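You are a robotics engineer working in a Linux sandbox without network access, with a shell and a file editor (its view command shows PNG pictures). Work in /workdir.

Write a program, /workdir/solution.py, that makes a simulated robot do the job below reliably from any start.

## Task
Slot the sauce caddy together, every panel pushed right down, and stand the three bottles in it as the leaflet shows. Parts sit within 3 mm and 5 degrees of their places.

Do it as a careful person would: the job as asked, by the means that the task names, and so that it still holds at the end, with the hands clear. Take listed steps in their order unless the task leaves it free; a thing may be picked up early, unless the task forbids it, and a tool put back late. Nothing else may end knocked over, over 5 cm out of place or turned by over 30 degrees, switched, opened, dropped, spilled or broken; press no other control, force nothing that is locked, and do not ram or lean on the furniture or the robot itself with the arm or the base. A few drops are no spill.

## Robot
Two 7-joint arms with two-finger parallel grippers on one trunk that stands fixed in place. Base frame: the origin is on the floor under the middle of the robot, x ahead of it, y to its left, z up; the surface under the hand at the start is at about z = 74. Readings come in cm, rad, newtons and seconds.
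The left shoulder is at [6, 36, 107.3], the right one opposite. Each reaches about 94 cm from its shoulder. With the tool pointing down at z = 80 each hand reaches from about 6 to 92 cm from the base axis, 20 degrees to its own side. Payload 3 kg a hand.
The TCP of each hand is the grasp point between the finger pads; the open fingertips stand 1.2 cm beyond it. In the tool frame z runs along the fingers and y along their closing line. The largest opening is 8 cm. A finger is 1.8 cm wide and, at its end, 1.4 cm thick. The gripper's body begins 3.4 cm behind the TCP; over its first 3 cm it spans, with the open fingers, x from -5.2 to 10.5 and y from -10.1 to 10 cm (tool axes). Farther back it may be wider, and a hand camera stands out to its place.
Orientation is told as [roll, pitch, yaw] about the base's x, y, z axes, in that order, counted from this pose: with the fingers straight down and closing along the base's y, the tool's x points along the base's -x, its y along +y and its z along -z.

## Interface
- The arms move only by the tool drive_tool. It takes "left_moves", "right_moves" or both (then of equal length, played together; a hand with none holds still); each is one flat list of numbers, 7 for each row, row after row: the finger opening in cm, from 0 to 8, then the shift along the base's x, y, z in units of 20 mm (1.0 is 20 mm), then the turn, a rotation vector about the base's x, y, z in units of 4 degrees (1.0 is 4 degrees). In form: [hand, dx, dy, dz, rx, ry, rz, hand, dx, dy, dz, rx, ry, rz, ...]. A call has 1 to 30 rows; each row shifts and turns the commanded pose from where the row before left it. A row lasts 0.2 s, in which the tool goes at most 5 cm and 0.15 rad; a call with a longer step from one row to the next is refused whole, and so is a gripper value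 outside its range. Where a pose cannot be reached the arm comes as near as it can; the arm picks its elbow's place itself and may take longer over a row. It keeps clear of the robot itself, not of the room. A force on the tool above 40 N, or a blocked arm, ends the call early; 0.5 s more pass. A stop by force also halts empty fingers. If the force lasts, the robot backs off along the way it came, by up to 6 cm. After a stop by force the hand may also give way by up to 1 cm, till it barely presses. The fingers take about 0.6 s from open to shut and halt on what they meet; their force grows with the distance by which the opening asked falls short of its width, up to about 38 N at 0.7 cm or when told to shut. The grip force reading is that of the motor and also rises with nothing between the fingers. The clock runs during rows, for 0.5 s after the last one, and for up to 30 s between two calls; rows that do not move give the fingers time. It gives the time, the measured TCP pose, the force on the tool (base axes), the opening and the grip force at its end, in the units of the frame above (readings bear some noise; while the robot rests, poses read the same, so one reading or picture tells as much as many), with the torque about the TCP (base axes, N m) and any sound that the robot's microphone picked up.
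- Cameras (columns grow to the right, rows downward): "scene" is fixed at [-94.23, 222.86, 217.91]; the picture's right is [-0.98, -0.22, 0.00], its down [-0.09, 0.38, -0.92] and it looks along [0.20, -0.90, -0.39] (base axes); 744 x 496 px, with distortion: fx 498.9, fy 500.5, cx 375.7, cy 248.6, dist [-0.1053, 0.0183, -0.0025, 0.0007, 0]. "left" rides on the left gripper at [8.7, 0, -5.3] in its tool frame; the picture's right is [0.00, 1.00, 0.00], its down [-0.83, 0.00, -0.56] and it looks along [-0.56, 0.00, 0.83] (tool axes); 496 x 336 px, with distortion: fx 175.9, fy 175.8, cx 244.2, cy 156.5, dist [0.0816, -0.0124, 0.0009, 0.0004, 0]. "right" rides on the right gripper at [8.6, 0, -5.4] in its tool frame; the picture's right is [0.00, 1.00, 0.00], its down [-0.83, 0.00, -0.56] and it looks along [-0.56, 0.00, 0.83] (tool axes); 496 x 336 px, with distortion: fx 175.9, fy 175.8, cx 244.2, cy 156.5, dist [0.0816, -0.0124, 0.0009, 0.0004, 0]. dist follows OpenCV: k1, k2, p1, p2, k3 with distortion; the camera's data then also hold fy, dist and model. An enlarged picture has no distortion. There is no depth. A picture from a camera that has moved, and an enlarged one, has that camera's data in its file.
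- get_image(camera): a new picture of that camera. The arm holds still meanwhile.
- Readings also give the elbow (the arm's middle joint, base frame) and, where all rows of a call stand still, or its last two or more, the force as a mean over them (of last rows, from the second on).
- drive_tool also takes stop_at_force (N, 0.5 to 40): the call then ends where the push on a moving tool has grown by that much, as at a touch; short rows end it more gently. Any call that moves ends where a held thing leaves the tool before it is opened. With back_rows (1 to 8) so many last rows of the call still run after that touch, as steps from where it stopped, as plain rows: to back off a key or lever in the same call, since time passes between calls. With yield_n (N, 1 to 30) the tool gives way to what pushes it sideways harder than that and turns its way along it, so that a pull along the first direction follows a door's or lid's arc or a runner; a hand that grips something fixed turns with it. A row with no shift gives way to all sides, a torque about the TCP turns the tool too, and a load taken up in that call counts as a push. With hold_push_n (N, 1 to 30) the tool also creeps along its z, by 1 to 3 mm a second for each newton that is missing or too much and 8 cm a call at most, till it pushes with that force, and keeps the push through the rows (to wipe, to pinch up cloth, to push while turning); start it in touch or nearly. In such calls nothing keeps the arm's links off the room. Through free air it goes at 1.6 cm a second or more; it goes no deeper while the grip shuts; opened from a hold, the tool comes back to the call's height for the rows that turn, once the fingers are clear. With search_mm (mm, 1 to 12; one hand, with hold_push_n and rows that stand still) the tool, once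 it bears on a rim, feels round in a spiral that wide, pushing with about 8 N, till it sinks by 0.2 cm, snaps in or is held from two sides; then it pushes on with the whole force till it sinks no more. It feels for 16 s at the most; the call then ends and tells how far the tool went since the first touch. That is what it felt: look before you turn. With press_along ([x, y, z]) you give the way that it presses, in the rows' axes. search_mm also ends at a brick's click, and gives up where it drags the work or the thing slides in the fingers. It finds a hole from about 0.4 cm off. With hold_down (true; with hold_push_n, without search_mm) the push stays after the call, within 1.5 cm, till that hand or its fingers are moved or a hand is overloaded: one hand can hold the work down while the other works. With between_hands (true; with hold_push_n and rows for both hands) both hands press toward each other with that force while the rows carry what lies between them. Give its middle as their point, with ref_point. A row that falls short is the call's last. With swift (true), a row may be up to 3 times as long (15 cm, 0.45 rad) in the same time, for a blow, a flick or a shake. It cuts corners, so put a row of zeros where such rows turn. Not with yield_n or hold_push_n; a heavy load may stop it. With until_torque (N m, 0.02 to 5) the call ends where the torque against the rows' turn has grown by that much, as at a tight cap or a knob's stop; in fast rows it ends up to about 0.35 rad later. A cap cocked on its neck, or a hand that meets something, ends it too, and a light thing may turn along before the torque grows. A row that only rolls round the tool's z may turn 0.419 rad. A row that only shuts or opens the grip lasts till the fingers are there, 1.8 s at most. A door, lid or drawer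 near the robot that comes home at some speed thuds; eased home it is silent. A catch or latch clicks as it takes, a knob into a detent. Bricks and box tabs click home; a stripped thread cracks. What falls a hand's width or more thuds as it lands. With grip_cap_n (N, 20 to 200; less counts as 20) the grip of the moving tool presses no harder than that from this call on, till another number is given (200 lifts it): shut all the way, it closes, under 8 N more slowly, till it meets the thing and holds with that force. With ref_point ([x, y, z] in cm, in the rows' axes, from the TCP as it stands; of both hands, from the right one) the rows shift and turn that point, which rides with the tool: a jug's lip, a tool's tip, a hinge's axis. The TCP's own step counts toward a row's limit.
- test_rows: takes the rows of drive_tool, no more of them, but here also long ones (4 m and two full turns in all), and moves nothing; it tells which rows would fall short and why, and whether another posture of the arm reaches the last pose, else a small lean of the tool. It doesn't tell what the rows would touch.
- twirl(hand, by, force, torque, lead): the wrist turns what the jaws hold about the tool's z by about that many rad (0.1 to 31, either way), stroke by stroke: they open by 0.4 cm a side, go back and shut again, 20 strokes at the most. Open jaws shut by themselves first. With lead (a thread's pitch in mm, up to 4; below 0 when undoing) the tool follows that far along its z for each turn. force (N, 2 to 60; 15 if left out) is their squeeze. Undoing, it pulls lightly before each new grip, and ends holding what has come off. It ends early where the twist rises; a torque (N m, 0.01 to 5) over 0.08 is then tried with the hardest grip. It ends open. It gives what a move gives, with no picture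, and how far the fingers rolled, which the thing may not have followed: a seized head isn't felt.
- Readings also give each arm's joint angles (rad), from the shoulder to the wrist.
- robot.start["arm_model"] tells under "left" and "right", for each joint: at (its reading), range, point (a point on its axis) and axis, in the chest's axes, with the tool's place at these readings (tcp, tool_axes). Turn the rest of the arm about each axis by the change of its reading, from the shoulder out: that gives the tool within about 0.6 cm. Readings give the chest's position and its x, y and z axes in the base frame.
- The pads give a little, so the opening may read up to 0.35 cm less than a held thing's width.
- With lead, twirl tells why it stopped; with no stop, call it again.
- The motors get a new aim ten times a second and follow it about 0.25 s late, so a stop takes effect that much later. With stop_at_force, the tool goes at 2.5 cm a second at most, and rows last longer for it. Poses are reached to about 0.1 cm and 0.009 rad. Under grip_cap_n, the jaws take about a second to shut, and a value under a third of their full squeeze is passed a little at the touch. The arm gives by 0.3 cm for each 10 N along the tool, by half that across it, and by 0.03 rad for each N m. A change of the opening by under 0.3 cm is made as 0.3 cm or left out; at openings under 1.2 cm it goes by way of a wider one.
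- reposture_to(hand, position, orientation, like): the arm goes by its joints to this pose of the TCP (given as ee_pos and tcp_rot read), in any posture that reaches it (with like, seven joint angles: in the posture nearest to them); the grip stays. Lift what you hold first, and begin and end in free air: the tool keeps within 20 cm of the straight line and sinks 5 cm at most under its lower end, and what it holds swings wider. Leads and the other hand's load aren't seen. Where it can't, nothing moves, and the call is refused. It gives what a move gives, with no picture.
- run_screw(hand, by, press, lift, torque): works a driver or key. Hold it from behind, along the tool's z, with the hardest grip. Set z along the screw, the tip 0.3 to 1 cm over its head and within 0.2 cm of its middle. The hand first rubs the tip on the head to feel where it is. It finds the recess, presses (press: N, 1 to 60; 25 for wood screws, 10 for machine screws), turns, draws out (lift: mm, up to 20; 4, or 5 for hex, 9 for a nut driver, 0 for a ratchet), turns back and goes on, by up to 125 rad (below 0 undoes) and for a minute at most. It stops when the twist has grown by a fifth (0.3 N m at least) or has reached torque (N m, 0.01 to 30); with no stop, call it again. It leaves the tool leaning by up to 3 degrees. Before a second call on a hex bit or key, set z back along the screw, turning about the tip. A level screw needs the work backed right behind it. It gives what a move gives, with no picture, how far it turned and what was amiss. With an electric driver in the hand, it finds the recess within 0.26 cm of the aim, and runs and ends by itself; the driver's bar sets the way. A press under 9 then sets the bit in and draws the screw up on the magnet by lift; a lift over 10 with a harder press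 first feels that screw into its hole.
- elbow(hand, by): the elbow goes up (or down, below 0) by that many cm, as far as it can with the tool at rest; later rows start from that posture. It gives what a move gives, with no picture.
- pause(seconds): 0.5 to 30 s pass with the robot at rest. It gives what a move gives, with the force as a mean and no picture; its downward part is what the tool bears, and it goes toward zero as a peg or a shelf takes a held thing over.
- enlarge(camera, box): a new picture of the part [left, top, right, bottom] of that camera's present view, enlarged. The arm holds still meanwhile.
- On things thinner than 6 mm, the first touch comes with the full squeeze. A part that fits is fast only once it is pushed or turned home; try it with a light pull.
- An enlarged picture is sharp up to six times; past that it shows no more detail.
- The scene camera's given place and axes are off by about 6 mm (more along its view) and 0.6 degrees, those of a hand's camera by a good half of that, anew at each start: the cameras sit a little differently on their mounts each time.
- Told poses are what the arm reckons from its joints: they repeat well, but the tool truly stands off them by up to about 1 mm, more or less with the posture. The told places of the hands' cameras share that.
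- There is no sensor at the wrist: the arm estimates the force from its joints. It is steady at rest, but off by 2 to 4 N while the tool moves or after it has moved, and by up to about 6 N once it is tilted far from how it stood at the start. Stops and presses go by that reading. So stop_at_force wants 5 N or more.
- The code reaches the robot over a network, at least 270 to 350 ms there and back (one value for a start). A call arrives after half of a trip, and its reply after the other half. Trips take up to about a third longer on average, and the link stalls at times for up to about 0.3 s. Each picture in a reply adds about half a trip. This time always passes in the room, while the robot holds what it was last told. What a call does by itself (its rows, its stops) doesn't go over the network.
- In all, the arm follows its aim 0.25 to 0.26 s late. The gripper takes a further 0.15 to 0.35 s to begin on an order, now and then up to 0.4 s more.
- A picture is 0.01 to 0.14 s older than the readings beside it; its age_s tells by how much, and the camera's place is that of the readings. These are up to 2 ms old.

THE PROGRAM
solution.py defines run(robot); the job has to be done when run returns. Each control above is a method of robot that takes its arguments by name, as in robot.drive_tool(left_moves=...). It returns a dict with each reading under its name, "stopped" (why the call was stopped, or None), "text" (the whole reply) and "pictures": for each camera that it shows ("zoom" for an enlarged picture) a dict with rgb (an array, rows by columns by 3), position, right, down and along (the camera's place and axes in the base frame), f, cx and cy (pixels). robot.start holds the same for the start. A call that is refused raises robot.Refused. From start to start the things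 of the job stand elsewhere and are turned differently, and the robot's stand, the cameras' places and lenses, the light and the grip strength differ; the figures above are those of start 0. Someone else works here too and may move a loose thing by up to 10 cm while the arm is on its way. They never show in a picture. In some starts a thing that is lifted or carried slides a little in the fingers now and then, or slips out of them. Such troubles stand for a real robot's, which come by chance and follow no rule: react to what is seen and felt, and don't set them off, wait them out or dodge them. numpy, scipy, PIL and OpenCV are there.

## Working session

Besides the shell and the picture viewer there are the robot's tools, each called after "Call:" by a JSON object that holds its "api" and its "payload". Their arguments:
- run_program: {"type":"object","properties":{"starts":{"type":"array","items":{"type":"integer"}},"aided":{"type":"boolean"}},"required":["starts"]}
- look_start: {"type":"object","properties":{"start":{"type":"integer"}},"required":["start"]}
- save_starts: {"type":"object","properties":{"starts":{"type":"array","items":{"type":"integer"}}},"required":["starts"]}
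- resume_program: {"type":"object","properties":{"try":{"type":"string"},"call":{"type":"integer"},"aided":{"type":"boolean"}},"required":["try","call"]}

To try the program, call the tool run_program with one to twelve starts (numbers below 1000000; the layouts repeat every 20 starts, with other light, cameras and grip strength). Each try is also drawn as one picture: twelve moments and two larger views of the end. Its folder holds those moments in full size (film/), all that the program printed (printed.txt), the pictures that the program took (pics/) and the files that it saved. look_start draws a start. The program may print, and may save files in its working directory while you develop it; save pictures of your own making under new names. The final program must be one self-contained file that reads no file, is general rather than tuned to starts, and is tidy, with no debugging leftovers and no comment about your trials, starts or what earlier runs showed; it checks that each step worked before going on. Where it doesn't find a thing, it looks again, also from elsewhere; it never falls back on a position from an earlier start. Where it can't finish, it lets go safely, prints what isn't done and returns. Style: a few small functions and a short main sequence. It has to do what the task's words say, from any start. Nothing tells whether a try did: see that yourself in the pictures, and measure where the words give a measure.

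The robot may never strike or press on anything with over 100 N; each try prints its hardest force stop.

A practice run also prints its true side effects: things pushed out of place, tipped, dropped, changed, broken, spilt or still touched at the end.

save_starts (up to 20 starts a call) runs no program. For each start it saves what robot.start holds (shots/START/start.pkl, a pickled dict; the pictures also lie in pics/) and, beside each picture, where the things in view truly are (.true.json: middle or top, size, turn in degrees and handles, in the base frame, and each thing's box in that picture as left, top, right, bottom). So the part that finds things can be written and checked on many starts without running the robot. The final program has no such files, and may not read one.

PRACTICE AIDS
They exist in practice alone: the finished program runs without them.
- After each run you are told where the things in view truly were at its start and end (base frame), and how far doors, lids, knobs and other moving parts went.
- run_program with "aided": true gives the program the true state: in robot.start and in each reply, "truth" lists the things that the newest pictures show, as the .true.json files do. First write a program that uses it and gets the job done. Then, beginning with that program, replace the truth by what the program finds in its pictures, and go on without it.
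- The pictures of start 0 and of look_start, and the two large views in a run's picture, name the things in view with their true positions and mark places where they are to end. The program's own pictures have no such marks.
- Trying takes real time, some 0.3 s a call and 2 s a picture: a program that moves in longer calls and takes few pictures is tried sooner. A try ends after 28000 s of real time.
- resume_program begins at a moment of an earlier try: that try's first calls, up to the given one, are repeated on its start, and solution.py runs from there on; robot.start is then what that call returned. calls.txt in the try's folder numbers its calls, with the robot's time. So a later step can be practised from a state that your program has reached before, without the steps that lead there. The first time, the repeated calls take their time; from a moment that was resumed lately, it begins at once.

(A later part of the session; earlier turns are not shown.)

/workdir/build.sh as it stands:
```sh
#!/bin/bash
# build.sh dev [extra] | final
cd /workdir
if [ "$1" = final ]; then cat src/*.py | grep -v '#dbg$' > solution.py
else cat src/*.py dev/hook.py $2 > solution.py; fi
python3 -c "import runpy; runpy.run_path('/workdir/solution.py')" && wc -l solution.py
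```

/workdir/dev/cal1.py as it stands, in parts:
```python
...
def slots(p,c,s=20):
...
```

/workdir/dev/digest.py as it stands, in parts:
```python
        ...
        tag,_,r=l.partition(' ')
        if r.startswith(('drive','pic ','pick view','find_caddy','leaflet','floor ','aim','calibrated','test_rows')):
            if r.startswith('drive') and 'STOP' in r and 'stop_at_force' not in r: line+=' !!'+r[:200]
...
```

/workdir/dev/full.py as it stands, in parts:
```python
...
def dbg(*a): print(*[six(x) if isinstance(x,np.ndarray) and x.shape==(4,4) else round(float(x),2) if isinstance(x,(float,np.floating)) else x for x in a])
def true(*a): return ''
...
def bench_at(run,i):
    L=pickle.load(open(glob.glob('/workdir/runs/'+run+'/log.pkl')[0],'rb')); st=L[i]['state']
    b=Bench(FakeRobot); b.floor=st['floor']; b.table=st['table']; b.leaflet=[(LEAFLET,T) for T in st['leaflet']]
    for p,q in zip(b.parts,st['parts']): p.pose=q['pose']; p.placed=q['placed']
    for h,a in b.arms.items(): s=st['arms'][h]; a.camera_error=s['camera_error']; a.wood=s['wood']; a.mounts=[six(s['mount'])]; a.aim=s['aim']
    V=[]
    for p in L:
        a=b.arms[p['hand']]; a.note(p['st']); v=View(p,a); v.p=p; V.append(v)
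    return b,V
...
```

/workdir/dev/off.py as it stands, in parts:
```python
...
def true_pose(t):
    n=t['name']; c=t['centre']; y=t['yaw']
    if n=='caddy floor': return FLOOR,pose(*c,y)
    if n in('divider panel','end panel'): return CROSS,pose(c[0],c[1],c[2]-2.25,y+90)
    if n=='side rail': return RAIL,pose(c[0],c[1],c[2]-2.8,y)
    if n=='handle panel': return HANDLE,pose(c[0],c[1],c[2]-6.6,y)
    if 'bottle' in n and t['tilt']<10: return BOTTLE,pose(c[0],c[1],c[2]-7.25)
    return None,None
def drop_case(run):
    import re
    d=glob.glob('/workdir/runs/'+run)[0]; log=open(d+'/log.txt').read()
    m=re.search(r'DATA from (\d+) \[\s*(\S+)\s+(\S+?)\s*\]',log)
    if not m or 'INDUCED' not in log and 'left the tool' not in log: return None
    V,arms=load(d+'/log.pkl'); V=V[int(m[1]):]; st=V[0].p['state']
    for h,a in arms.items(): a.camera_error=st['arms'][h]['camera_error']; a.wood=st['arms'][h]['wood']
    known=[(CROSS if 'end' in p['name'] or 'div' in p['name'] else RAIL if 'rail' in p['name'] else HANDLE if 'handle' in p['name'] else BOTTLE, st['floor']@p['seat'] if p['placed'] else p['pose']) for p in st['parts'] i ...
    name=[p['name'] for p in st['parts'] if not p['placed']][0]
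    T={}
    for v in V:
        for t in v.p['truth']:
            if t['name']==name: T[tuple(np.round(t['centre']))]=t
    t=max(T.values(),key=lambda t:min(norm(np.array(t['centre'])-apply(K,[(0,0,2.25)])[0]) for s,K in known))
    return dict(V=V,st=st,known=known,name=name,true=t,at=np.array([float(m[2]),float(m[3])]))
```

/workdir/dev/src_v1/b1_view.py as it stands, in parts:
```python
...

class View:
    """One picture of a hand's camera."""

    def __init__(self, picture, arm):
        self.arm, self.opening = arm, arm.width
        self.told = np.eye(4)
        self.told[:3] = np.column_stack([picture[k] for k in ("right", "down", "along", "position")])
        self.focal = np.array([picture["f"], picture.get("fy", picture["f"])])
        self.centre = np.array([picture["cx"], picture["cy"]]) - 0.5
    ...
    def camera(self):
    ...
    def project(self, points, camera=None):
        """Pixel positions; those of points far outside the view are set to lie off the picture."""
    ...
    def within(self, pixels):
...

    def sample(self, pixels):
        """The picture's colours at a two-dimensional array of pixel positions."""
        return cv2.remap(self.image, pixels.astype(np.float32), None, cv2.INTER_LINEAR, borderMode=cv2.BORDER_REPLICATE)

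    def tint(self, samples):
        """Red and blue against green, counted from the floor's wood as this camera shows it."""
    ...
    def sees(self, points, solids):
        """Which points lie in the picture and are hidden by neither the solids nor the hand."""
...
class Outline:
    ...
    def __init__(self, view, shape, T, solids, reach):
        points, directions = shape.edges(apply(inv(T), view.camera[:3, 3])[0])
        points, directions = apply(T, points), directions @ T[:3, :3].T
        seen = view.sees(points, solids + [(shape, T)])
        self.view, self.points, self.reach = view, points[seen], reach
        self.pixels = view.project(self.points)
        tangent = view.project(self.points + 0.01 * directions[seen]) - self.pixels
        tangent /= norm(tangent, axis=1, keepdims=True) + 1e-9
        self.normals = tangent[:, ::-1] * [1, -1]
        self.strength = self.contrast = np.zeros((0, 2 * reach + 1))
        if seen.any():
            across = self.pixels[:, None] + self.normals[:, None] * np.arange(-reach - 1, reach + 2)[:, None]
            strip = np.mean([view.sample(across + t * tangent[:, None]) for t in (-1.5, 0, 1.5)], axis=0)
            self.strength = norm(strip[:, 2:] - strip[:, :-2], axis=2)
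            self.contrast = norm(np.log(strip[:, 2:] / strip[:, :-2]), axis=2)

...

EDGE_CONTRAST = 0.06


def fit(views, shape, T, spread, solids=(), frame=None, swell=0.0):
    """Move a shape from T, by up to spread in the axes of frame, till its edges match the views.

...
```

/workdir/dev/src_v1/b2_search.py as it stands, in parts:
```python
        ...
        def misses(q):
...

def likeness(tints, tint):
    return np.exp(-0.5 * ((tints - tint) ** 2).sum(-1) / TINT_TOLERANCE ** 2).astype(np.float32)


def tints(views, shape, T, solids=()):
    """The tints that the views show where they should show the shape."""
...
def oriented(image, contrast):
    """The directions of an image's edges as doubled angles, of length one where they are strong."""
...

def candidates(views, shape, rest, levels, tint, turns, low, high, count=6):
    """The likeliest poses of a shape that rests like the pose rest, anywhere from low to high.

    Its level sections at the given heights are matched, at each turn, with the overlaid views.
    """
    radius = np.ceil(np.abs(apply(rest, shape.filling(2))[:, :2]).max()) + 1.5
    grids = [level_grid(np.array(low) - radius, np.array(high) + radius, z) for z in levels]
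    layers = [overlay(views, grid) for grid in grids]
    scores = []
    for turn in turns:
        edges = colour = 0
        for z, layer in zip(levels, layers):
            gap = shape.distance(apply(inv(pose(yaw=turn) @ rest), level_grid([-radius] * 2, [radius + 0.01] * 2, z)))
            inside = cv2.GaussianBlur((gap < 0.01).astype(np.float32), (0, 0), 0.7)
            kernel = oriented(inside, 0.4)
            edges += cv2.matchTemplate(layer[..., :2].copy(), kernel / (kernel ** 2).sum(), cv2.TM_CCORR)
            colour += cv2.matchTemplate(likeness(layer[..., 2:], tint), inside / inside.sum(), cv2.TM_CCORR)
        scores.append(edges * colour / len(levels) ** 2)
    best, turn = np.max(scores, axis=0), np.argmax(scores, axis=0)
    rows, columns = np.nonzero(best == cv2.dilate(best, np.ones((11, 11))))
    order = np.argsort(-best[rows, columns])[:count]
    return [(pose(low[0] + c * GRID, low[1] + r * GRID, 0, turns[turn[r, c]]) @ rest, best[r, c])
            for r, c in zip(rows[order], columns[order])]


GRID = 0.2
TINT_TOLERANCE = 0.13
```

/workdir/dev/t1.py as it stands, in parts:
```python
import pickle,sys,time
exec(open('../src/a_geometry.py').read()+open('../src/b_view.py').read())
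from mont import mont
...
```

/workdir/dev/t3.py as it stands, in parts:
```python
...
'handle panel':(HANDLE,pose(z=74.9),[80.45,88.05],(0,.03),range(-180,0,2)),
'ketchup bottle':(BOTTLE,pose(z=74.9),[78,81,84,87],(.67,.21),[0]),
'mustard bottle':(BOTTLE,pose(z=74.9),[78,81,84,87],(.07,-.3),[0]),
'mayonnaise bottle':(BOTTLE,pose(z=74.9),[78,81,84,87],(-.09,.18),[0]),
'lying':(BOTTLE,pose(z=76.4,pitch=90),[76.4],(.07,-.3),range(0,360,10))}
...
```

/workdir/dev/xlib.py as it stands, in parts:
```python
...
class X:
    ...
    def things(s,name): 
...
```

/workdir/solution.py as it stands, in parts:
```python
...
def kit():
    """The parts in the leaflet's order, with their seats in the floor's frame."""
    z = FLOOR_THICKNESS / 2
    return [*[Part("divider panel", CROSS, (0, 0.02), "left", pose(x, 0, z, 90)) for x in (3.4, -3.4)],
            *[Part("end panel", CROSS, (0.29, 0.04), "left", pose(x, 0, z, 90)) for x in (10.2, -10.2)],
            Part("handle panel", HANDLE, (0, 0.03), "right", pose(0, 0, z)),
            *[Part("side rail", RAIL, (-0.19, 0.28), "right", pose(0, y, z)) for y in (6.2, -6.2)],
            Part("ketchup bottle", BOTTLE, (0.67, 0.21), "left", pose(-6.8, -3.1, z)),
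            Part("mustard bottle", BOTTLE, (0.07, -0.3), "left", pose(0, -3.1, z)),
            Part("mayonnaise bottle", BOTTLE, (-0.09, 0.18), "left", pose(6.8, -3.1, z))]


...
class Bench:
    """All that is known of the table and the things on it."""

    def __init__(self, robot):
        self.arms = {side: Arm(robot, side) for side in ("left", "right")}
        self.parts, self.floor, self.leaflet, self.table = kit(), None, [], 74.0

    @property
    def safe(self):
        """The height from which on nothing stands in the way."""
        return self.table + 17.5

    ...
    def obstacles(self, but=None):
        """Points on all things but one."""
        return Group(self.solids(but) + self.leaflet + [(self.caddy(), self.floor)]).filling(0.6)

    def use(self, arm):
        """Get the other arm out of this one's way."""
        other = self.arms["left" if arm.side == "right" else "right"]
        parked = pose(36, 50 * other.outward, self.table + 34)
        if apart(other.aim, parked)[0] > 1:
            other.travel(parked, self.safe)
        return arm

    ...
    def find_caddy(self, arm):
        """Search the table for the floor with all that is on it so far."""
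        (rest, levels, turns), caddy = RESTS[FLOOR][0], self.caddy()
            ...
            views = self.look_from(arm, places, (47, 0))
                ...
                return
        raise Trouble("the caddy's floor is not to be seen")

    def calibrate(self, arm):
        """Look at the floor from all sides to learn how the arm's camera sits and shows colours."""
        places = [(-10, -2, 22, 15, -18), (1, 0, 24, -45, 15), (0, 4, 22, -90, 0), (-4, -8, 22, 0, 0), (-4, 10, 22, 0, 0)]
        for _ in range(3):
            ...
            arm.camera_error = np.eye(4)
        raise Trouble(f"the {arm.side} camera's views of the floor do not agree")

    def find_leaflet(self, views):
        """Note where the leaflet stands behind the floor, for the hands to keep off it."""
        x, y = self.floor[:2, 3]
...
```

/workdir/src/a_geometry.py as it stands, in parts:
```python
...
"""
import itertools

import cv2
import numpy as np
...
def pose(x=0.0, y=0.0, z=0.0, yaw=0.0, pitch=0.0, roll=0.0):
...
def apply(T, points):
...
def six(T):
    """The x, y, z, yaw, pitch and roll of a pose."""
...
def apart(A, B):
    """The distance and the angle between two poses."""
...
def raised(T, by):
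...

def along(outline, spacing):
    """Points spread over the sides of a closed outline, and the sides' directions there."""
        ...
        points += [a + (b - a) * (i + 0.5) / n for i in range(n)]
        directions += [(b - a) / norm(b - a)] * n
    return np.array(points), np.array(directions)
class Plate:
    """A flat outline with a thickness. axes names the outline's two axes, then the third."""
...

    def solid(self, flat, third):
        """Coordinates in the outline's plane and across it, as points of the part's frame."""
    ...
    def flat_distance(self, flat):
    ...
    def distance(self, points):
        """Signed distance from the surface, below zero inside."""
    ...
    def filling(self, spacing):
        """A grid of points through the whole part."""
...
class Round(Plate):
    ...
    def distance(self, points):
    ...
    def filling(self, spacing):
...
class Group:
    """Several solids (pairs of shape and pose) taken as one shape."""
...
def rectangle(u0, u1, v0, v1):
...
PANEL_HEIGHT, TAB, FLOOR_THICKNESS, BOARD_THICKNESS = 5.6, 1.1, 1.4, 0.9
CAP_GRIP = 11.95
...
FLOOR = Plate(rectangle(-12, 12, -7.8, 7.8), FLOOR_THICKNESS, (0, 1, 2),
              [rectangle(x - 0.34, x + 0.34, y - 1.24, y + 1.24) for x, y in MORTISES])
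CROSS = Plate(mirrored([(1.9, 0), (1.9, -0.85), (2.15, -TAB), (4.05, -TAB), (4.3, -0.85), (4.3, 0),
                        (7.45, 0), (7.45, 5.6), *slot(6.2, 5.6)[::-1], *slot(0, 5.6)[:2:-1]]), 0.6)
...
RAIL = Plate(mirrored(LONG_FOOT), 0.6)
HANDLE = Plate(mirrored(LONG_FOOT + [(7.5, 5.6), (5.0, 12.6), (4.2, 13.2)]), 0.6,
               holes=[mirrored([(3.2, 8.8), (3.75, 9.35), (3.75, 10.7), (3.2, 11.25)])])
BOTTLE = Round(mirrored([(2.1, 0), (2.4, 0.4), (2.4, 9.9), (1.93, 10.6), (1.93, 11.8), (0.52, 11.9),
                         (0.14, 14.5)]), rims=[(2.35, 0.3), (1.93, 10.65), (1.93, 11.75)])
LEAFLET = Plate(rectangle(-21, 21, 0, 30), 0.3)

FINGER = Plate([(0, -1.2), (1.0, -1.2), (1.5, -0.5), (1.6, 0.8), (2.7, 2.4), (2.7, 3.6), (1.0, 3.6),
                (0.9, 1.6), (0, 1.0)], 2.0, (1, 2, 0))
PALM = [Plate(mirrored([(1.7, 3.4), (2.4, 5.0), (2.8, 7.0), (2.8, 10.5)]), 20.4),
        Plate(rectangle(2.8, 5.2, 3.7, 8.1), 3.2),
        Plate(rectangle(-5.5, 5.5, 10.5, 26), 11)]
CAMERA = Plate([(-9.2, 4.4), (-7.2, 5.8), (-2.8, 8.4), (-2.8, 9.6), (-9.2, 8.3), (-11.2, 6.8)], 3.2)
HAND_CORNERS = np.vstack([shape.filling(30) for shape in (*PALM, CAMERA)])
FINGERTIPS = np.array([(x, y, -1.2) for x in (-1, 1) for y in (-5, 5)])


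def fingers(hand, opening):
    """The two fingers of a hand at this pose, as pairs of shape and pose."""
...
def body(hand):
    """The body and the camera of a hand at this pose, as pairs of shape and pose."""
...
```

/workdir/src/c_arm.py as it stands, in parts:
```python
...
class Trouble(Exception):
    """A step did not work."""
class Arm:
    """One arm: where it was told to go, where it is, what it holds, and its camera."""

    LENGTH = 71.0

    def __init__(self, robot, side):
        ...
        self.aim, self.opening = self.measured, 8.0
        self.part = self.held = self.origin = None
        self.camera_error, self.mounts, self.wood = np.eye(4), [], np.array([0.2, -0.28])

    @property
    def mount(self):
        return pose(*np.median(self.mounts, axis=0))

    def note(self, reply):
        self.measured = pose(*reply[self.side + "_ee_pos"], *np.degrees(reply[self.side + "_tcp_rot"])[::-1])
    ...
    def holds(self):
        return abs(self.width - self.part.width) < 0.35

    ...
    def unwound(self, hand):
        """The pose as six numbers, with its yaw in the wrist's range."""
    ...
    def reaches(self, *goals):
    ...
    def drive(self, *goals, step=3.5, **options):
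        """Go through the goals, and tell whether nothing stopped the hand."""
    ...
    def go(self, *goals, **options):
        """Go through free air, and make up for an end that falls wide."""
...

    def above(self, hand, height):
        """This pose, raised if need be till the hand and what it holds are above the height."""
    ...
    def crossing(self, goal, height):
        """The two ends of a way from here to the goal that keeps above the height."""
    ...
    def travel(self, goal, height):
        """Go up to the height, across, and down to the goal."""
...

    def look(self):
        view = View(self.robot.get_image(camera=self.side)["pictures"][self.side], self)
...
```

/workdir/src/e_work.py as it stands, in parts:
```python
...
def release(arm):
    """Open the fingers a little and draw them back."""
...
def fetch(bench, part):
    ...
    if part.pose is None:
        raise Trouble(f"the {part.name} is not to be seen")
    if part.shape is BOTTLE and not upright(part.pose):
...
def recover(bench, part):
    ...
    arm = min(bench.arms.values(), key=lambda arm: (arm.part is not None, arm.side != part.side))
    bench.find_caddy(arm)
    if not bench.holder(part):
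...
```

View /tmp/a.png

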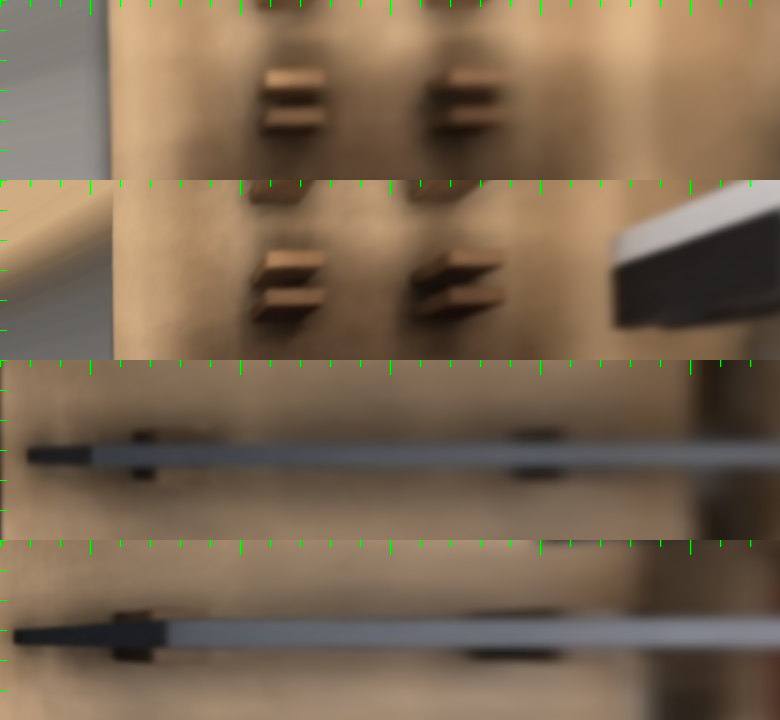

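```bash
cd /workdir; python3 - <<'E'
s=open('src/a_geometry.py').read()
s=s.replace('import itertools\n','import itertools\nfrom collections import namedtuple\n')
s=s.replace('''def along(outline''','''def backed(hand, by):
    """A hand's pose moved as nearly upward as it can go without moving along its closing line."""
    return pose(*by * unit((0, 0, 1) - hand[2, 1] * hand[:3, 1])) @ hand


def unit(vector):
    return vector / (norm(vector, axis=-1, keepdims=True) + 1e-9)


def cheapest(options):
    """The option with the least cost, which is its first item."""
    return min(options, key=lambda option: option[0], default=(np.inf, None))


def along(outline''')
s=s.replace("directions += [(b - a) / norm(b - a)] * n","directions += [unit(b - a)] * n")
s=s.replace('''LEAFLET = Plate(rectangle(-21, 21, 0, 30), 0.3)
''','''LEAFLET = Plate(rectangle(-21, 21, 0, 30), 0.3)


def rack(posts, height, length, width):
    """The piece of board and the posts that hold one panel, with the board's top at z = 0."""
    return Group([(Plate(rectangle(-length, length, -0.1, 0), width), pose())]
                 + [(Plate(rectangle(-1, 1, 0, height), 1.8), pose(x)) for x in (-posts, posts)])


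RACKS = {CROSS: rack(3.1, 2.0, 9.5, 10.2), RAIL: rack(6.8, 1.6, 12.5, 6), HANDLE: rack(6.8, 1.6, 12.5, 12)}
''')
open('src/a_geometry.py','w').write(s)

s=open('src/b1_view.py').read()
s=s.replace('''

EDGE_CONTRAST = 0.06
''','')
s=s.replace('''class View:''','''EDGE_CONTRAST = 0.06
TINT_TOLERANCE = 0.13


class View:''')
s=s.replace('''        tangent = view.project(self.points + 0.01 * directions[seen]) - self.pixels
        tangent /= norm(tangent, axis=1, keepdims=True) + 1e-9
''','''        tangent = unit(view.project(self.points + 0.01 * directions[seen]) - self.pixels)
''')
s=s.replace('''    def sample(self, pixels):
        """The picture's colours at a two-dimensional array of pixel positions."""
        return cv2.remap(self.image, pixels.astype(np.float32), None, cv2.INTER_LINEAR, borderMode=cv2.BORDER_REPLICATE)
''','''    def sample(self, pixels, image=None):
        """The picture's colours, or another image's, at a two-dimensional array of pixel positions."""
        return cv2.remap(self.image if image is None else image, pixels.astype(np.float32), None,
                         cv2.INTER_LINEAR, borderMode=cv2.BORDER_REPLICATE)
''')
open('src/b1_view.py','w').write(s)

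s=open('src/b2_search.py').read()
s=s.replace('''

GRID = 0.2
TINT_TOLERANCE = 0.13
''','')
s=s.replace('''def likeness(''','''# ---------------------------------------------------------------- searching

GRID, CELL = 0.2, 0.5


def likeness(''')
s=s.replace('''    best, turn = np.max(scores, axis=0), np.argmax(scores, axis=0)
    rows, columns = np.nonzero(best == cv2.dilate(best, np.ones((11, 11))))
    order = np.argsort(-best[rows, columns])[:count]
    return [(pose(low[0] + c * GRID, low[1] + r * GRID, 0, turns[turn[r, c]]) @ rest, best[r, c])
            for r, c in zip(rows[order], columns[order])]
''','''    turn = np.argmax(scores, axis=0)
    return [pose(low[0] + c * GRID, low[1] + r * GRID, 0, turns[turn[r, c]]) @ rest
            for r, c in summits(np.max(scores, axis=0), 11)]


def volume(views, grid, tint):
    """What the views show at the points of a grid in space, on average.

    Returns a matrix Q for each point, with d Q d high where an edge runs along d, and how like
    the tint the point looks.
    """
    points = grid.reshape(len(grid), -1, 3)
    edges, colour, count = 0, 0, 0
    for view in views:
        pixels = view.project(points)
        seen = view.within(pixels)
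        slopes = np.stack([view.project(points + 0.1 * axis) - pixels for axis in np.eye(3)], -1)
        slopes /= norm(slopes, axis=(2, 3), keepdims=True) + 1e-9
        found = view.sample(pixels, cv2.GaussianBlur(oriented(np.log(view.image), 0.1), (0, 0), 1))
        tensors = found[..., [[0, 1], [1, 0]]] * [[-2, -2], [-2, 2]] * seen[..., None, None]
        edges += np.swapaxes(slopes, -1, -2) @ tensors @ slopes
        colour, count = colour + seen * likeness(view.tint(view.sample(pixels)), tint), count + seen
    count = np.maximum(count, 3).reshape(grid.shape[:3])
    return edges.reshape(*count.shape, 9) / count[..., None], colour.reshape(count.shape) / count


def tumbled(views, shape, tint, solids, middle, size=60, levels=12):
    """The likeliest poses of a panel that lies or leans any way round, near a point of the table."""
    centred = inv(pose(*shape.middle))
    flat, direction = along(shape.loops[0], 1.0)
    square = np.abs(direction).max(1) > 0.99
    rim, upward = apply(centred, shape.solid(flat[square], 0)), (direction[square, 0] == 0).astype(int)
    inner = shape.filling(2) * (1, 0, 1)
    inner = apply(centred, np.unique(inner[shape.flat_distance(inner[:, ::2]) < -0.7], axis=0))
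    border = int(norm(rim, axis=1).max() / CELL) + 1
    corner = middle + CELL * np.array([-size / 2, -size / 2, 1])
    cells = np.indices((levels + 2 * border, size + 2 * border, size + 2 * border)).transpose(1, 2, 3, 0)
    grid = corner + CELL * (cells[..., ::-1] - (border, border, 0))
    free = distance(solids, grid.reshape(-1, 3)).reshape(grid.shape[:3]) > 0.3
    edges, colour = volume(views, grid, tint)
    edges, colour = (edges * free[..., None]).astype(np.float32), (colour * free).astype(np.float32)
    best, winners = np.zeros((size, size)), np.tile(np.eye(4), (size, size, 1, 1))
    for angles in itertools.product(range(0, 360, 6), range(-30, 31, 6), range(6, 180, 12)):
        T = pose(0, 0, 0, *angles)
        T[2, 3] = -apply(T, rim)[:, 2].min()
        at_rim, at_inner = ([np.s_[z:z + levels, y:y + size, x:x + size] for x, y, z in
                             np.rint(apply(T, p) / CELL).astype(int) + (border, border, 0)] for p in (rim, inner))
        runs = [edges[:max(w[0].stop for w in at_rim)] @ np.outer(d, d).ravel().astype(np.float32) for d in T[:3, ::2].T]
        scores = sum(runs[u][window] for window, u in zip(at_rim, upward)) * sum(colour[window] for window in at_inner)
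        better = scores.max(0) > best
        best[better], winners[better] = scores[:, better].max(0), T
        winners[better, 2, 3] += CELL * scores[:, better].argmax(0)
    return [pose(*corner + CELL * np.array([c, r, 0])) @ winners[r, c] @ centred for r, c in summits(best, 3)]


def summits(scores, width):
    """Row and column of the six highest local peaks."""
    peaks = np.argwhere(scores == cv2.dilate(scores, np.ones((width, width))))
    return peaks[np.argsort(-scores[tuple(peaks.T)])[:6]]
''')
s=s.replace("turns, low, high, count=6):","turns, low, high):")
open('src/b2_search.py','w').write(s)

s=open('src/a_geometry.py').read()
s=s.replace('''    def solid(self, flat, third):''','''    @property
    def middle(self):
        return self.solid([(self.low + self.high) / 2], 0)[0]

    def solid(self, flat, third):''')
open('src/a_geometry.py','w').write(s)

s=open('src/c_arm.py').read()
s=s.replace("    LENGTH = 71.0\n","    FOLDED, STRETCHED = 23.0, 71.0\n")
s=s.replace("self.part = self.held = self.origin = None","self.part = self.held = self.span = None")
s=s.replace("return abs(self.width - self.part.width) < 0.35","return self.part is not None and abs(self.width - self.span) < 0.35")
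s=s.replace('''    def above(self''','''    def feel(self, goal, force, step):
        """Go toward the goal till the hand bears on something; returns the way that is left."""
        self.drive(goal, step=step, stop_at_force=force)
        return apart(self.measured, goal)[0]

    def above(self''')
s=s.replace('''    def look(self):''','''    def release(self):
        """Open the fingers a little and draw them back."""
        self.grip(min(8, self.width + 1.2))
        self.part = None
        self.go(self.aim @ pose(z=4), step=1.5)

    def look(self):''')
open('src/c_arm.py','w').write(s)
E
cat > src/d_bench.py <<'E'
# ---------------------------------------------------------------- what stands where

MATCH = 0.5

# The ways in which each shape may rest: its pose over the table, the heights of its telling
# sections, and the turns to try.
RESTS = {FLOOR: [(pose(z=0.7), [1.39], range(-180, 0, 3))],
         CROSS: [(pose(z=2.0), [7.2], range(-90, 90, 3))],
         RAIL: [(pose(z=0.9), [6.45], range(0, 180, 2))],
         HANDLE: [(pose(z=0.9), [6.45, 14.05], range(0, 180, 2))],
         BOTTLE: [(pose(z=0.5), [4, 7, 10, 12], [0]),
                  *[(pose(z=z, pitch=90), [z], range(0, 360, 10)) for z in (2.4, 3.4)]]}

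# Places to look from: ahead of a point, outward of it, height over the table, yaw and pitch.
OVER_MIDDLE = [[(0, 14, 32, 0, 5), (4, 0, 32, 0, 5)], [(-5, -8, 30, 0, 0), (12, 4, 34, 0, 10)]]
OVER_SIDE = [[(-12, 22, 30, 0, 0), (-10, 36, 30, 0, 0), (2, 32, 32, 0, 5)],
             [(6, 45, 32, 0, 10), (6, 18, 32, 0, 10), (-14, 30, 28, 0, 10)]]
ROUND_FLOOR = [(-10, -2, 22, 15, -18), (1, 0, 24, -45, 15), (0, 4, 22, -90, 0), (-4, -8, 22, 0, 0), (-4, 10, 22, 0, 0)]
ROUND_SPOT = [(-10, -12, 22, 15, -10), (-12, 0, 22, 0, -10), (-10, 12, 22, -15, -10),
              (4, 12, 24, -45, 15), (4, 0, 26, 0, 20), (4, -12, 24, 30, 15)]


class Part:
    """A part of the kit: what it looks like, where it is and where on the floor it belongs."""

    def __init__(self, name, shape, tint, side, seat):
        self.name, self.shape, self.tint, self.side, self.seat = name, shape, tint, side, seat
        self.points = shape.filling(0.6)
        self.symmetries = [pose(yaw=turn) for turn in range(0, 360, 15 if shape is BOTTLE else 180)]
        self.width = 3.9 if shape is BOTTLE else 0.6
        self.short = 1.2 if shape is RAIL else 0  # the fingers must let go this far above the seat
        self.pose = self.stood = self.lost_at = None
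        self.placed = self.done = False

    def lose(self, T):
        """Note that the part is no longer at this pose."""
        self.pose, self.placed, self.lost_at = None, False, apply(T, [self.shape.middle])[0, :2]


def kit():
    """The parts in the leaflet's order, with their seats in the floor's frame."""
    z = FLOOR_THICKNESS / 2
    return [*[Part("divider panel", CROSS, (0, 0.02), "left", pose(x, 0, z, 90)) for x in (3.4, -3.4)],
            *[Part("end panel", CROSS, (0.29, 0.04), "left", pose(x, 0, z, 90)) for x in (10.2, -10.2)],
            Part("handle panel", HANDLE, (0, 0.03), "right", pose(0, 0, z)),
            *[Part("side rail", RAIL, (-0.19, 0.28), "right", pose(0, y, z)) for y in (6.2, -6.2)],
            Part("ketchup bottle", BOTTLE, (0.67, 0.21), "left", pose(-6.8, -3.1, z)),
            Part("mustard bottle", BOTTLE, (0.07, -0.3), "left", pose(0, -3.1, z)),
            Part("mayonnaise bottle", BOTTLE, (-0.09, 0.18), "left", pose(6.8, -3.1, z))]


def upright(T):
    return T[2, 2] > 0.99999


def match(views, part, T, solids):
    """Fit a resting part near T; returns how well edges and tint bear it out, and its pose."""
    middle = apply(T, [part.shape.middle])[0]
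    if part.shape is BOTTLE:
        spread, frame = (1, 1, 0.6, 0 if upright(T) else 8, 0, 0), pose(*middle)
    elif upright(T):
        spread, frame = (1, 1, 0, 3, 0, 0), pose(*middle)
    else:
        spread, frame = (0.6, 0.6, 0.6, 4, 4, 8), T @ pose(*part.shape.middle)
    T, share = fit(views, part.shape, T, spread, solids, frame)
    seen = tints(views, part.shape, T, solids)
    return share * min(1, likeness(seen, part.tint).mean() / 0.4) if len(seen) else 0, T


class Bench:
    """All that is known of the table and the things on it."""

    def __init__(self, robot):
        self.arms = {side: Arm(robot, side) for side in ("left", "right")}
        self.parts, self.floor, self.table = kit(), None, 74.0
        self.leaflet, self.racks, self.misses = [], [], []

    @property
    def safe(self):
        """The height from which on nothing stands in the way."""
        return self.table + 17.5

    def other(self, arm):
        return self.arms["left" if arm.side == "right" else "right"]

    def holder(self, part):
        return next((arm for arm in self.arms.values() if arm.part is part), None)

    def free_arm(self, point):
        """The empty arm that is nearest to a point of the table."""
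        return min(self.arms.values(), key=lambda arm: (arm.part is not None, norm(point - arm.shoulder[:2])))

    def loose(self):
        return [p for p in self.parts if p.pose is not None and not p.placed]

    def missing(self):
        return [p for p in self.parts if p.pose is None and not p.placed and not self.holder(p)]

    def caddy(self):
        return Group([(FLOOR, np.eye(4))] + [(p.shape, p.seat) for p in self.parts if p.placed])

    def solids(self, but=None):
        """The caddy and all loose parts but one."""
        return [(self.caddy(), self.floor)] + [(p.shape, p.pose) for p in self.loose() if p is not but]

    def obstacles(self, but=None):
        """Points on all things but one."""
        return Group(self.solids(but) + self.leaflet + self.racks).filling(0.6)

    def use(self, arm):
        """Get the other arm out of this one's way."""
        other = self.other(arm)
        parked = pose(36, 50 * other.outward, self.table + 34)
        if apart(other.aim, parked)[0] > 1:
            other.travel(parked, self.safe)
        return arm

    def look_from(self, arm, places, around):
        """Pictures from places around a point, each moved in till the arm gets there with room to spare."""
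        views = []
        for ahead, outward, height, yaw, pitch in places:
            hand = pose(around[0] + ahead, around[1] + outward * arm.outward, self.table + height, yaw * arm.outward, pitch)
            hand = arm.above(hand, self.safe)
            for share in np.arange(0, 1, 0.04):
                T = pose(*share * ((48, 20 * arm.outward) - hand[:2, 3])) @ hand
                room = distance(self.leaflet, apply(T, np.r_[HAND_CORNERS, FINGERTIPS])).min() if self.leaflet else np.inf
                if room > 4 and arm.FOLDED < arm.stretch(T) < arm.STRETCHED - 3 and self.use(arm).reaches(T):
                    arm.travel(T, self.safe)
                    break
            views.append(arm.look())
        return views

    def find_caddy(self, arm):
        """Search the table for the floor with all that is on it so far."""
        (rest, levels, turns), caddy = RESTS[FLOOR][0], self.caddy()
        levels = np.add(levels + [FLOOR_THICKNESS + PANEL_HEIGHT - 0.4] * (len(caddy.solids) > 1), self.table)
        for places in OVER_MIDDLE:
            views = self.look_from(arm, places, (47, 0))
            found = candidates(views, caddy, raised(rest, self.table), levels, (0, 0), turns, (32, -30), (85, 30))
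            if self.floor is not None:
                found.append(self.floor)
            T, share = max((fit(views, caddy, T, (0.8, 0.8, 0.6, 3, 0, 0)) for T in found), key=lambda f: f[1])
            dbg("find_caddy", T, share)  #dbg
            if share > MATCH:
                if any(p.placed for p in self.parts) and T[:3, 0] @ self.floor[:3, 0] < 0:
                    T = T @ pose(yaw=180)
                self.floor = T
                return
        raise Trouble("the caddy's floor is not to be seen")

    def calibrate(self, arm):
        """Look at the floor from all sides to learn how the arm's camera sits and shows colours."""
        for _ in range(3):
            self.find_caddy(arm)
            views = self.look_from(arm, ROUND_FLOOR, self.floor[:2, 3])
            self.floor = calibrate(arm, views, self.floor)
            shares = [fit([view], FLOOR, self.floor, [0.01] * 6)[1] for view in views]
            dbg("calibrated", arm.camera_error, self.floor, np.array(shares))  #dbg
            if min(shares) > MATCH:
                arm.wood = arm.wood + np.median(tints(views, FLOOR, self.floor), axis=0)
                self.table = self.floor[2, 3] - FLOOR_THICKNESS / 2
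                return views
            arm.camera_error = np.eye(4)
        raise Trouble(f"the {arm.side} camera's views of the floor do not agree")

    def find_leaflet(self, views):
        """Note where the leaflet stands behind the floor, for the hands to keep off it."""
        x, y = self.floor[:2, 3]
        found = candidates(views, LEAFLET, pose(z=self.table + 0.2, roll=-29), np.add([0.3, 4, 8], self.table),
                           (-0.13, 0.19), range(-120, -60, 2), (x + 5, y - 25), (x + 40, y + 25))
        T, share = max((fit(views, LEAFLET, T, (1.5, 1, 0.1, 2, 0, 1)) for T in found), key=lambda f: f[1])
        dbg("leaflet", T, share)  #dbg
        if share > MATCH:
            self.leaflet = [(LEAFLET, T)]

    def search(self, views, part, middle, reach, fallen=False):
        """Look for a part in the views, at places around the middle that no other part takes up."""
        found = [T for rest, levels, turns in RESTS[part.shape]
                 for T in candidates(views, part.shape, raised(rest, self.table), np.add(levels, self.table),
                                     part.tint, turns, np.subtract(middle, reach), np.add(middle, reach))]
        if fallen and part.shape is not BOTTLE:
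            found += tumbled(views, part.shape, part.tint, self.solids(), np.r_[middle, self.table])
        found = sorted((match(views, part, T, self.solids()) for T in found), key=lambda f: -f[0])
        others = [(shape, raised(T, -0.7)) for shape, T in self.solids()]
        for share, T in found:
            if share > MATCH and np.mean(distance(others, apply(T, part.points)) < 0.4) < 0.15:
                dbg("search", part.name, T, share, np.array([f[0] for f in found[:5]]), true(part, T))  #dbg
                part.pose = T
                return
        dbg("search", part.name, "NOT FOUND", np.array([f[0] for f in found[:5]]))  #dbg

    def survey(self, arm):
        """Find the parts that stand ready on this arm's side of the floor, and their racks."""
        wanted, (x, y) = [p for p in self.parts if p.side == arm.side], self.floor[:2, 3]
        for part in wanted:
            part.lost_at = np.array([x, y + 28 * arm.outward])
        for places in OVER_SIDE:
            if any(part.pose is None for part in wanted):
                views = self.look_from(arm, places, (x, y))
                for part in wanted:
                    if part.pose is None:
                        self.search(views, part, (x, y + 25 * arm.outward), (30, 40))
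        self.racks += [(RACKS[p.shape], pose(*p.pose[:2, 3], self.table + BOARD_THICKNESS, six(p.pose)[3]))
                       for p in wanted if p.pose is not None and p.shape in RACKS]

    def review(self, views, but=None):
        """Measure anew the loose parts that the views show well, and note those that have gone."""
        for part in self.loose():
            points = apply(part.pose, part.points[::7])
            near = [v for v in views if norm(points - v.camera[:3, 3], axis=1).max() < 42]
            shown = [v for v in near if v.sees(points, self.solids(part)).mean() > 0.5]
            if shown and part is not but:
                share, T = match(shown, part, part.pose, self.solids(part))
                dbg("  review", part.name, len(shown), share, apart(T, part.pose)[0])  #dbg
                if share < MATCH - 0.15:
                    part.lose(part.pose)
                elif len(shown) > 1:
                    part.pose = T

    def hunt(self, part):
        """Look for a lost part from all sides where it was last, then farther and farther off."""
        for shift in (0, 0), (0, 22), (0, -22), (-16, 0), (16, 0), (0, 40), (0, -40):
            middle = part.lost_at + shift
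            views = self.look_from(self.free_arm(middle), ROUND_SPOT, middle)
            self.review(views)
            self.search(views, part, middle, 22, fallen=True)
            if part.pose is not None:
                return
        raise Trouble(f"the {part.name} is not to be seen")


E
cat > src/e_plan.py <<'E'
# ---------------------------------------------------------------- choosing a grip

Grip = namedtuple("Grip", "pose width dislike")  # pose: that of the hand in the part's frame

# Where a panel that lies on its side can be pinched by two edges: x, z, the turn of the closing
# line from the panel's z, and the width there.
PINCHES = {CROSS: [(0, 2.8, 0, 5.6), (3.1, 2.25, 0, 6.7), (5.5, 2.8, 0, 5.6), (6.8, 2.8, 0, 5.6), (3.1, -1.15, 90, 2.4)],
           RAIL: [(x, 2.8, 0, 5.6) for x in (0, 1.5, 5.5, 8)],
           HANDLE: [(8.9, 2.8, 0, 5.6), (0, 12.25, 0, 1.95), (2, 12.25, 0, 1.95)]}


def seat_grips(part):
    """The grips with which a part can go to its place."""
    offsets, height, leans = {BOTTLE: ([0], CAP_GRIP, [0, -15, -30]),
                              CROSS: ([0, -2, 2, -3.1, 3.1, -4.4, 4.4], 4.3, [0, -12, 12, -30, 30]),
                              HANDLE: ([-2.6], 12.2, [0, -15, -30]),
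                              RAIL: ([-8.3], 4.7, [-15, -30])}[part.shape]
    return [Grip(pose(x, 0, height, pitch=lean), part.width, abs(x) / 6) for x in offsets for lean in leans]


def fallen_grips(part):
    """The grips by which a part that lies on its side can be taken up."""
    if part.shape is BOTTLE:
        return [Grip(pose(z=CAP_GRIP - 0.15, pitch=lean), part.width, 0) for lean in (-45, -55, -35, 60)]
    grips = []
    for (x, z, turn, width), side, flip, lean, bite in itertools.product(
            PINCHES[part.shape], (1, -1), (0, 180), (0, -20, 20, -40, 40), (0.45, 1.1)):
        height = 1.2 * np.cos(np.radians(lean)) + abs(np.sin(np.radians(lean))) - bite
        hand = pose(side * x, 0, z, 0, turn, 90) @ pose(0, 0, height, flip, lean)
        grips.append(Grip(hand, width, x / 3 - bite + 1.1))
    return grips


def opening(grip):
    return min(8, grip.width + 2)


def crowding(bench, hand, opened, points):
    """How close the hand comes to the points and the table on its way in, as a cost."""
    points = np.vstack([points[norm(points - hand[:3, 3], axis=1) < 24], [(0, 0, 0)]])
    room = distance([solid for by in (0, 3, 6) for solid in body(backed(hand, by))], points).min()
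    room = min(room, apply(hand, HAND_CORNERS)[:, 2].min() - bench.table)
    slack = distance([solid for by in (0.5, 2, 4) for solid in fingers(backed(hand, by), opened)], points).min()
    tips = apply(backed(hand, 0.5), FINGERTIPS * (1, opened / 10 + 0.1, 1))
    if room < 0.4 or slack < 0.05 or tips[:, 2].min() < bench.table:
        return np.inf
    return 4 * max(0, 2 - room) ** 2 + 8 * max(0, 0.5 - slack) ** 2


def strain(bench, arm, hand, opened, points):
    """How awkward a pose of the hand is: twisted, stretched, leaning or close to things."""
    x, y, _, yaw, pitch, roll = arm.unwound(hand)
    twist = yaw - np.degrees(np.arctan2(y - arm.shoulder[1], x - arm.shoulder[0])) + 25 * arm.outward
    stretch = max(arm.stretch(hand), arm.stretch(arm.above(hand, bench.safe + 1)))
    if hand[2, 2] < 0.42 or abs(twist) > 160 or not arm.FOLDED < stretch < arm.STRETCHED:
        return np.inf
    awkward = (twist / 100) ** 2 + (pitch / 25) ** 2 + (roll / 20) ** 2 + (max(0, stretch - 60) / 8) ** 2
    return awkward + crowding(bench, hand, opened, points)


def seats(bench, part):
    """The poses, one for each way round, in which a part may sit in its place."""
    return [bench.floor @ part.seat @ pose(yaw=turn) for turn in range(0, 360, 90 if part.shape is BOTTLE else 180)]


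def best_target(bench, arm, part, hold, targets, points):
    """The target that suits an arm best which holds the part at the pose hold, and its cost."""
    return cheapest((strain(bench, arm, raised(T @ hold, part.short), part.width + 1.2, points), T) for T in targets)


def takes(bench, arm, part):
    """The grips that an arm may take a panel over with, disliked by how they suit its seat."""
    points, grips = bench.obstacles(part), []
    for grip in seat_grips(part):
        cost = min(30, best_target(bench, arm, part, grip.pose, seats(bench, part), points)[0])
        grips += [Grip(S @ grip.pose, grip.width, grip.dislike + cost) for S in part.symmetries]
    return grips


def meetings(bench, giver, hold, grips):
    """For each grip of the other hand, the cost of a hand-over and the part's pose for it.

    The two hands meet over the table's middle, each leaning to its own side by the same angle.
    """
    hand = Group(body(hold) + fingers(hold, 5.6)).filling(1.0)
    for grip in grips:
        a, b = hold[:3, 2], grip.pose[:3, 2]
        if norm(a - b) > 0.95:
            up, side = unit(a + b), unit(a - b) * giver.outward
            T = pose(48, 0, bench.safe + 10)
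            T[:3, :3] = np.cross(side, up), side, up
            T = T @ pose(*-(hold[:3, 3] + grip.pose[:3, 3]) / 2)
            cost = grip.dislike + strain(bench, giver, T @ hold, 0, hand[:0])
            if cost < np.inf:
                yield cost + strain(bench, bench.other(giver), T @ grip.pose, opening(grip), apply(T, hand)), T, grip


def plan(bench, part, grips, onward, points):
    """Choose an arm and one of the grips; onward tells the cost and the part's pose of what follows."""
    picks, options = [], []
    for arm, grip in itertools.product(bench.arms.values(), grips):
        for S in part.symmetries:
            hand = part.pose @ S @ grip.pose
            tried = sum(apart(hand, T)[0] < 1.2 and apart(hand, T)[1] < 10 for T in bench.misses)
            cost = strain(bench, arm, hand, opening(grip), points) + grip.dislike + (arm.side != part.side) + 6 * tried
            if cost < np.inf:
                picks.append((cost, arm, grip, S))
    sequels = {}
    for cost, arm, grip, S in sorted(picks, key=lambda pick: pick[0]):
        if (arm, id(grip)) not in sequels and len(sequels) < 60:
            sequels[arm, id(grip)] = onward(arm, grip.pose)
        more, target = sequels.get((arm, id(grip)), (np.inf, None))[:2]
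        if more < np.inf:
            options.append((cost + more, arm, grip, part.pose @ S, target))
    for cost, arm, grip, source, target in sorted(options, key=lambda option: option[0])[:15]:
        if bench.use(arm).reaches(*[T for end in (source, target) for T in (arm.above(end @ grip.pose, bench.safe), end @ grip.pose)]):
            part.pose = source
            dbg("plan", part.name, arm.side, cost, "grip", grip.pose, "pick", source @ grip.pose, "place", target @ grip.pose, len(picks), len(options))  #dbg
            return arm, grip, target
    return None


def plan_move(bench, part, grips, targets):
    """A way for one hand to take the part to one of the targets, or None."""
    points = bench.obstacles(part)
    return plan(bench, part, grips, lambda arm, hold: best_target(bench, arm, part, hold, targets, points), points)


def plan_hand_over(bench, part):
    """A way for one hand to take a panel up and pass it to the other, or None."""
    grips = {arm: takes(bench, bench.other(arm), part) for arm in bench.arms.values()}

    def onward(arm, hold):
        return cheapest(meetings(bench, arm, hold, grips[arm]))

    return (plan(bench, part, seat_grips(part), onward, bench.obstacles(part))
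            or plan(bench, part, fallen_grips(part), onward, bench.obstacles()))


E
git -C /workdir status >/dev/null 2>&1; rm src/e_work.py
cat > src/f_work.py <<'E'
# ---------------------------------------------------------------- the steps

def take(bench, arm, part, grip, solids):
    """Check from above that the part is still there, go in and grip it."""
    arm.opening, views = opening(grip), []
    arm.travel(arm.above(backed(part.pose @ grip.pose, 10), bench.safe), bench.safe)
    for height in (4.2, 0):
        views.append(arm.look())
        share, T = match(views, part, part.pose, solids)
        dbg("  pick view", T, share, "true", true(part, T))  #dbg
        if share < MATCH:
            part.lose(part.pose)
            raise Trouble(f"the {part.name} is no longer where it was")
        part.pose = T
        if height:
            look_about(bench, views, part)
            arm.go(backed(T @ grip.pose, 8), backed(T @ grip.pose, height))
    hand = part.pose @ grip.pose
    if arm.drive(backed(hand, 3), backed(hand, 1), step=1, stop_at_force=8):
        arm.feel(hand, 6, 0.2)
    arm.grip(0)
    if abs(arm.width - grip.width) > 0.35:
        bench.misses.append(hand)
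        arm.release()
        part.lose(part.pose)
        raise Trouble(f"the fingers did not close on the {part.name}")
    arm.part, arm.held, arm.span, part.pose = part, inv(grip.pose), grip.width, None


def look_about(bench, views, part):
    """Make sure that the things around a part stand where they stood."""
    known = len(bench.loose())
    bench.review(views, but=part)
    if len(bench.loose()) < known:
        raise Trouble(f"something near the {part.name} has been moved")


def pick(bench, arm, part, grip):
    """Grip a resting part and lift it clear."""
    if upright(part.pose):
        part.stood = part.pose
    take(bench, arm, part, grip, bench.solids(part))
    measure_hold(arm, arm.look())
    arm.go(raised(arm.aim, 3), step=1.5)


def measure_hold(arm, view):
    """Find how the held part lies in the fingers, also if it has slid or swung there."""
    part, expected = arm.part, view.hand @ arm.held
    if not arm.holds():
        raise Trouble(f"the {part.name} slipped out of the fingers")
    swing = 0.3 if part.shape is BOTTLE and expected[2, 2] > 0.999 else 8
    T, share = fit([view], part.shape, expected, (0.8, 0.1, 0.8, 0.5, swing, 0.05), frame=view.hand, swell=0.05)
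    if share < MATCH:
        frames = [view.hand @ pose(z=z, pitch=turn) for z in (0, -1.2) for turn in (0, -12, 12, -26, 26, -45, 45)]
        T, share = max([(T, share + 0.1)] + [fit([view], part.shape, frame @ arm.held, (0.8, 0.1, 0.8, 0.5, 10, 0.05), frame=frame)
                                             for frame in frames], key=lambda f: f[1])
    arm.held = inv(view.hand) @ T
    dbg("  held", arm.held, share, "true", true(part, T))  #dbg


def hand_over(bench, giver):
    """Pass the held panel to the other hand, which takes it by its top edge."""
    part, taker = giver.part, bench.other(giver)
    bench.use(giver).go(giver.above(giver.aim, bench.safe))
    measure_hold(giver, giver.look())
    hold = inv(giver.held)
    options = sorted(meetings(bench, giver, hold, takes(bench, taker, part)), key=lambda option: option[0])
    for cost, T, grip in options[:10]:
        if cost < np.inf and giver.reaches(T @ hold) and taker.reaches(backed(T @ grip.pose, 10), T @ grip.pose):
            dbg("meeting", cost, T @ hold, T @ grip.pose, grip.pose)  #dbg
            giver.travel(T @ hold, bench.safe)
            measure_hold(giver, giver.look())
            part.pose = giver.measured @ giver.held
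            take(bench, taker, part, grip, body(giver.measured) + fingers(giver.measured, giver.width))
            giver.release()
            giver.go(giver.aim @ pose(z=6))
            measure_hold(taker, taker.look())
            return
    raise Trouble(f"the hands find no way to pass the {part.name} on")


def carry(bench, arm, goal):
    """Take the held part to above the goal, as low over the things on the way as is safe."""
    points = bench.obstacles()
    for height in np.linspace(bench.table + 5, bench.safe, 9):
        ends = arm.crossing(goal, height)
        room = [distance(body(T) + [(arm.part.shape, T @ arm.held)], points[points[:, 2] > height - 2]).min()
                for T in arm.way(ends, 2, 8)]
        if min(room) > np.clip(min(room[0], room[-1]) - 0.01, 0.8, 1.9):
            break
    dbg("  carry", height - bench.table, min(room))  #dbg
    arm.go(*ends)


def inspect(bench, arm):
    """Measure, in one picture, how the part lies in the fingers and where the caddy stands."""
    view = arm.look()
    measure_hold(arm, view)
    measure_caddy(bench, view, [(arm.part.shape, view.hand @ arm.held)])


def measure_caddy(bench, view, solids):
    floor, share = fit([view], bench.caddy(), bench.floor, (0.8, 0.8, 0.05, 3, 0, 0), bench.solids()[1:] + solids)
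    dbg("  floor", floor, share)  #dbg
    if share < MATCH:
        raise Trouble("the caddy is no longer where it was")
    bench.floor = floor


def lower(arm, height, force, step=0.4):
    """Go straight down till the hand is at the height or bears on something; returns what is left."""
    arm.feel(raised(arm.aim, height - arm.aim[2, 3]), force, step)
    return arm.measured[2, 3] - height


def sweep(arm, reach):
    """Press the part on lightly and move it from side to side, for it to drop into its slots."""
    pressed = raised(arm.aim, -0.3)
    arm.drive(*[pressed @ pose(y=side * reach) for side in (0, 1, -1, 0)], step=0.07)


def insert(bench, arm, seat):
    """Carry the held part to its seat (in the floor's frame) and push it in."""
    part = arm.part
    entry = TAB if part.shape is CROSS else PANEL_HEIGHT
    carry(bench, arm, raised(bench.floor @ seat @ inv(arm.held), entry + 3))
    inspect(bench, arm)
    for _ in range(5):
        arm.go(raised(bench.floor @ seat @ inv(arm.held), entry + 1.5))
        inspect(bench, arm)
        hand = bench.floor @ seat @ inv(arm.held)
        arm.go(raised(hand, entry + 0.5))
        dbg("  aim", hand, "off", inv(bench.floor @ seat) @ arm.measured @ arm.held)  #dbg
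        height = hand[2, 3] + (part.short or -0.5)
        left = lower(arm, height, 7)
        for reach in (0.2, 0.4):
            if left > 0.9 and arm.holds():
                sweep(arm, reach)
                left = lower(arm, height, 9)
        dbg("  left", left)  #dbg
        if not arm.holds():
            raise Trouble(f"the {part.name} slipped out of the fingers")
        if left < 0.9:
            return
    raise Trouble(f"the {part.name} does not go in")


def make_room(bench, arm):
    """Draw the caddy nearer, by the panel just set in it, if a seat is out of reach or close to the leaflet."""
    points = Group(bench.leaflet).filling(0.6) if bench.leaflet else np.zeros((0, 3))

    def cost(pull):
        return pull / 2 + max(min(best_target(bench, bench.arms[part.side], part, grip.pose,
                                              [pose(-pull) @ T for T in seats(bench, part)], points)[0]
                                  for grip in seat_grips(part)) for part in bench.parts if not part.placed)

    if cost(0) > 5:
        drawn = pose(-min((0, 1.5, 3, 4.5), key=cost))
        dbg("  make room", drawn)  #dbg
        arm.go(drawn @ raised(arm.aim, 0.1), step=0.4)
        bench.floor = drawn @ bench.floor


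def press(bench, arm, part):
    """Push a seated panel right down with shut fingers, and feel that it stands no higher than it should."""
    xs, top = {CROSS: ([3.1, -3.1], PANEL_HEIGHT), HANDLE: ([0], 13.2), RAIL: ([10.2, -10.2], PANEL_HEIGHT)}[part.shape]
    points, proud = bench.obstacles(), []
    bench.use(arm).grip(0)
    for x in xs:
        hands = [bench.floor @ part.seat @ pose(x, 0, top + 1.2, yaw) for yaw in (0, 90, 180, 270)]
        cost, hand = cheapest((strain(bench, arm, raised(T, 0.3), 0, points) + apart(T, arm.aim)[1] / 60, T) for T in hands)
        if cost < np.inf:
            near = part.shape is CROSS and apart(hand, arm.aim)[0] < 9 and apart(hand, arm.aim)[1] < 15
            arm.travel(raised(hand, 0.8 + part.short), hand[2, 3] if near else bench.safe)
            for force in (14, 28):
                height = lower(arm, hand[2, 3] - 1.2, force, 0.2) - 1.2
                if height < 0.25:
                    break
            proud.append(height)
            arm.go(raised(hand, 2))
    dbg("  proud", np.array(proud))  #dbg
    if not proud or np.abs(proud).max() > 0.4:
        raise Trouble(f"the {part.name} is not felt to be right down")


def check_bottle(bench, arm, part):
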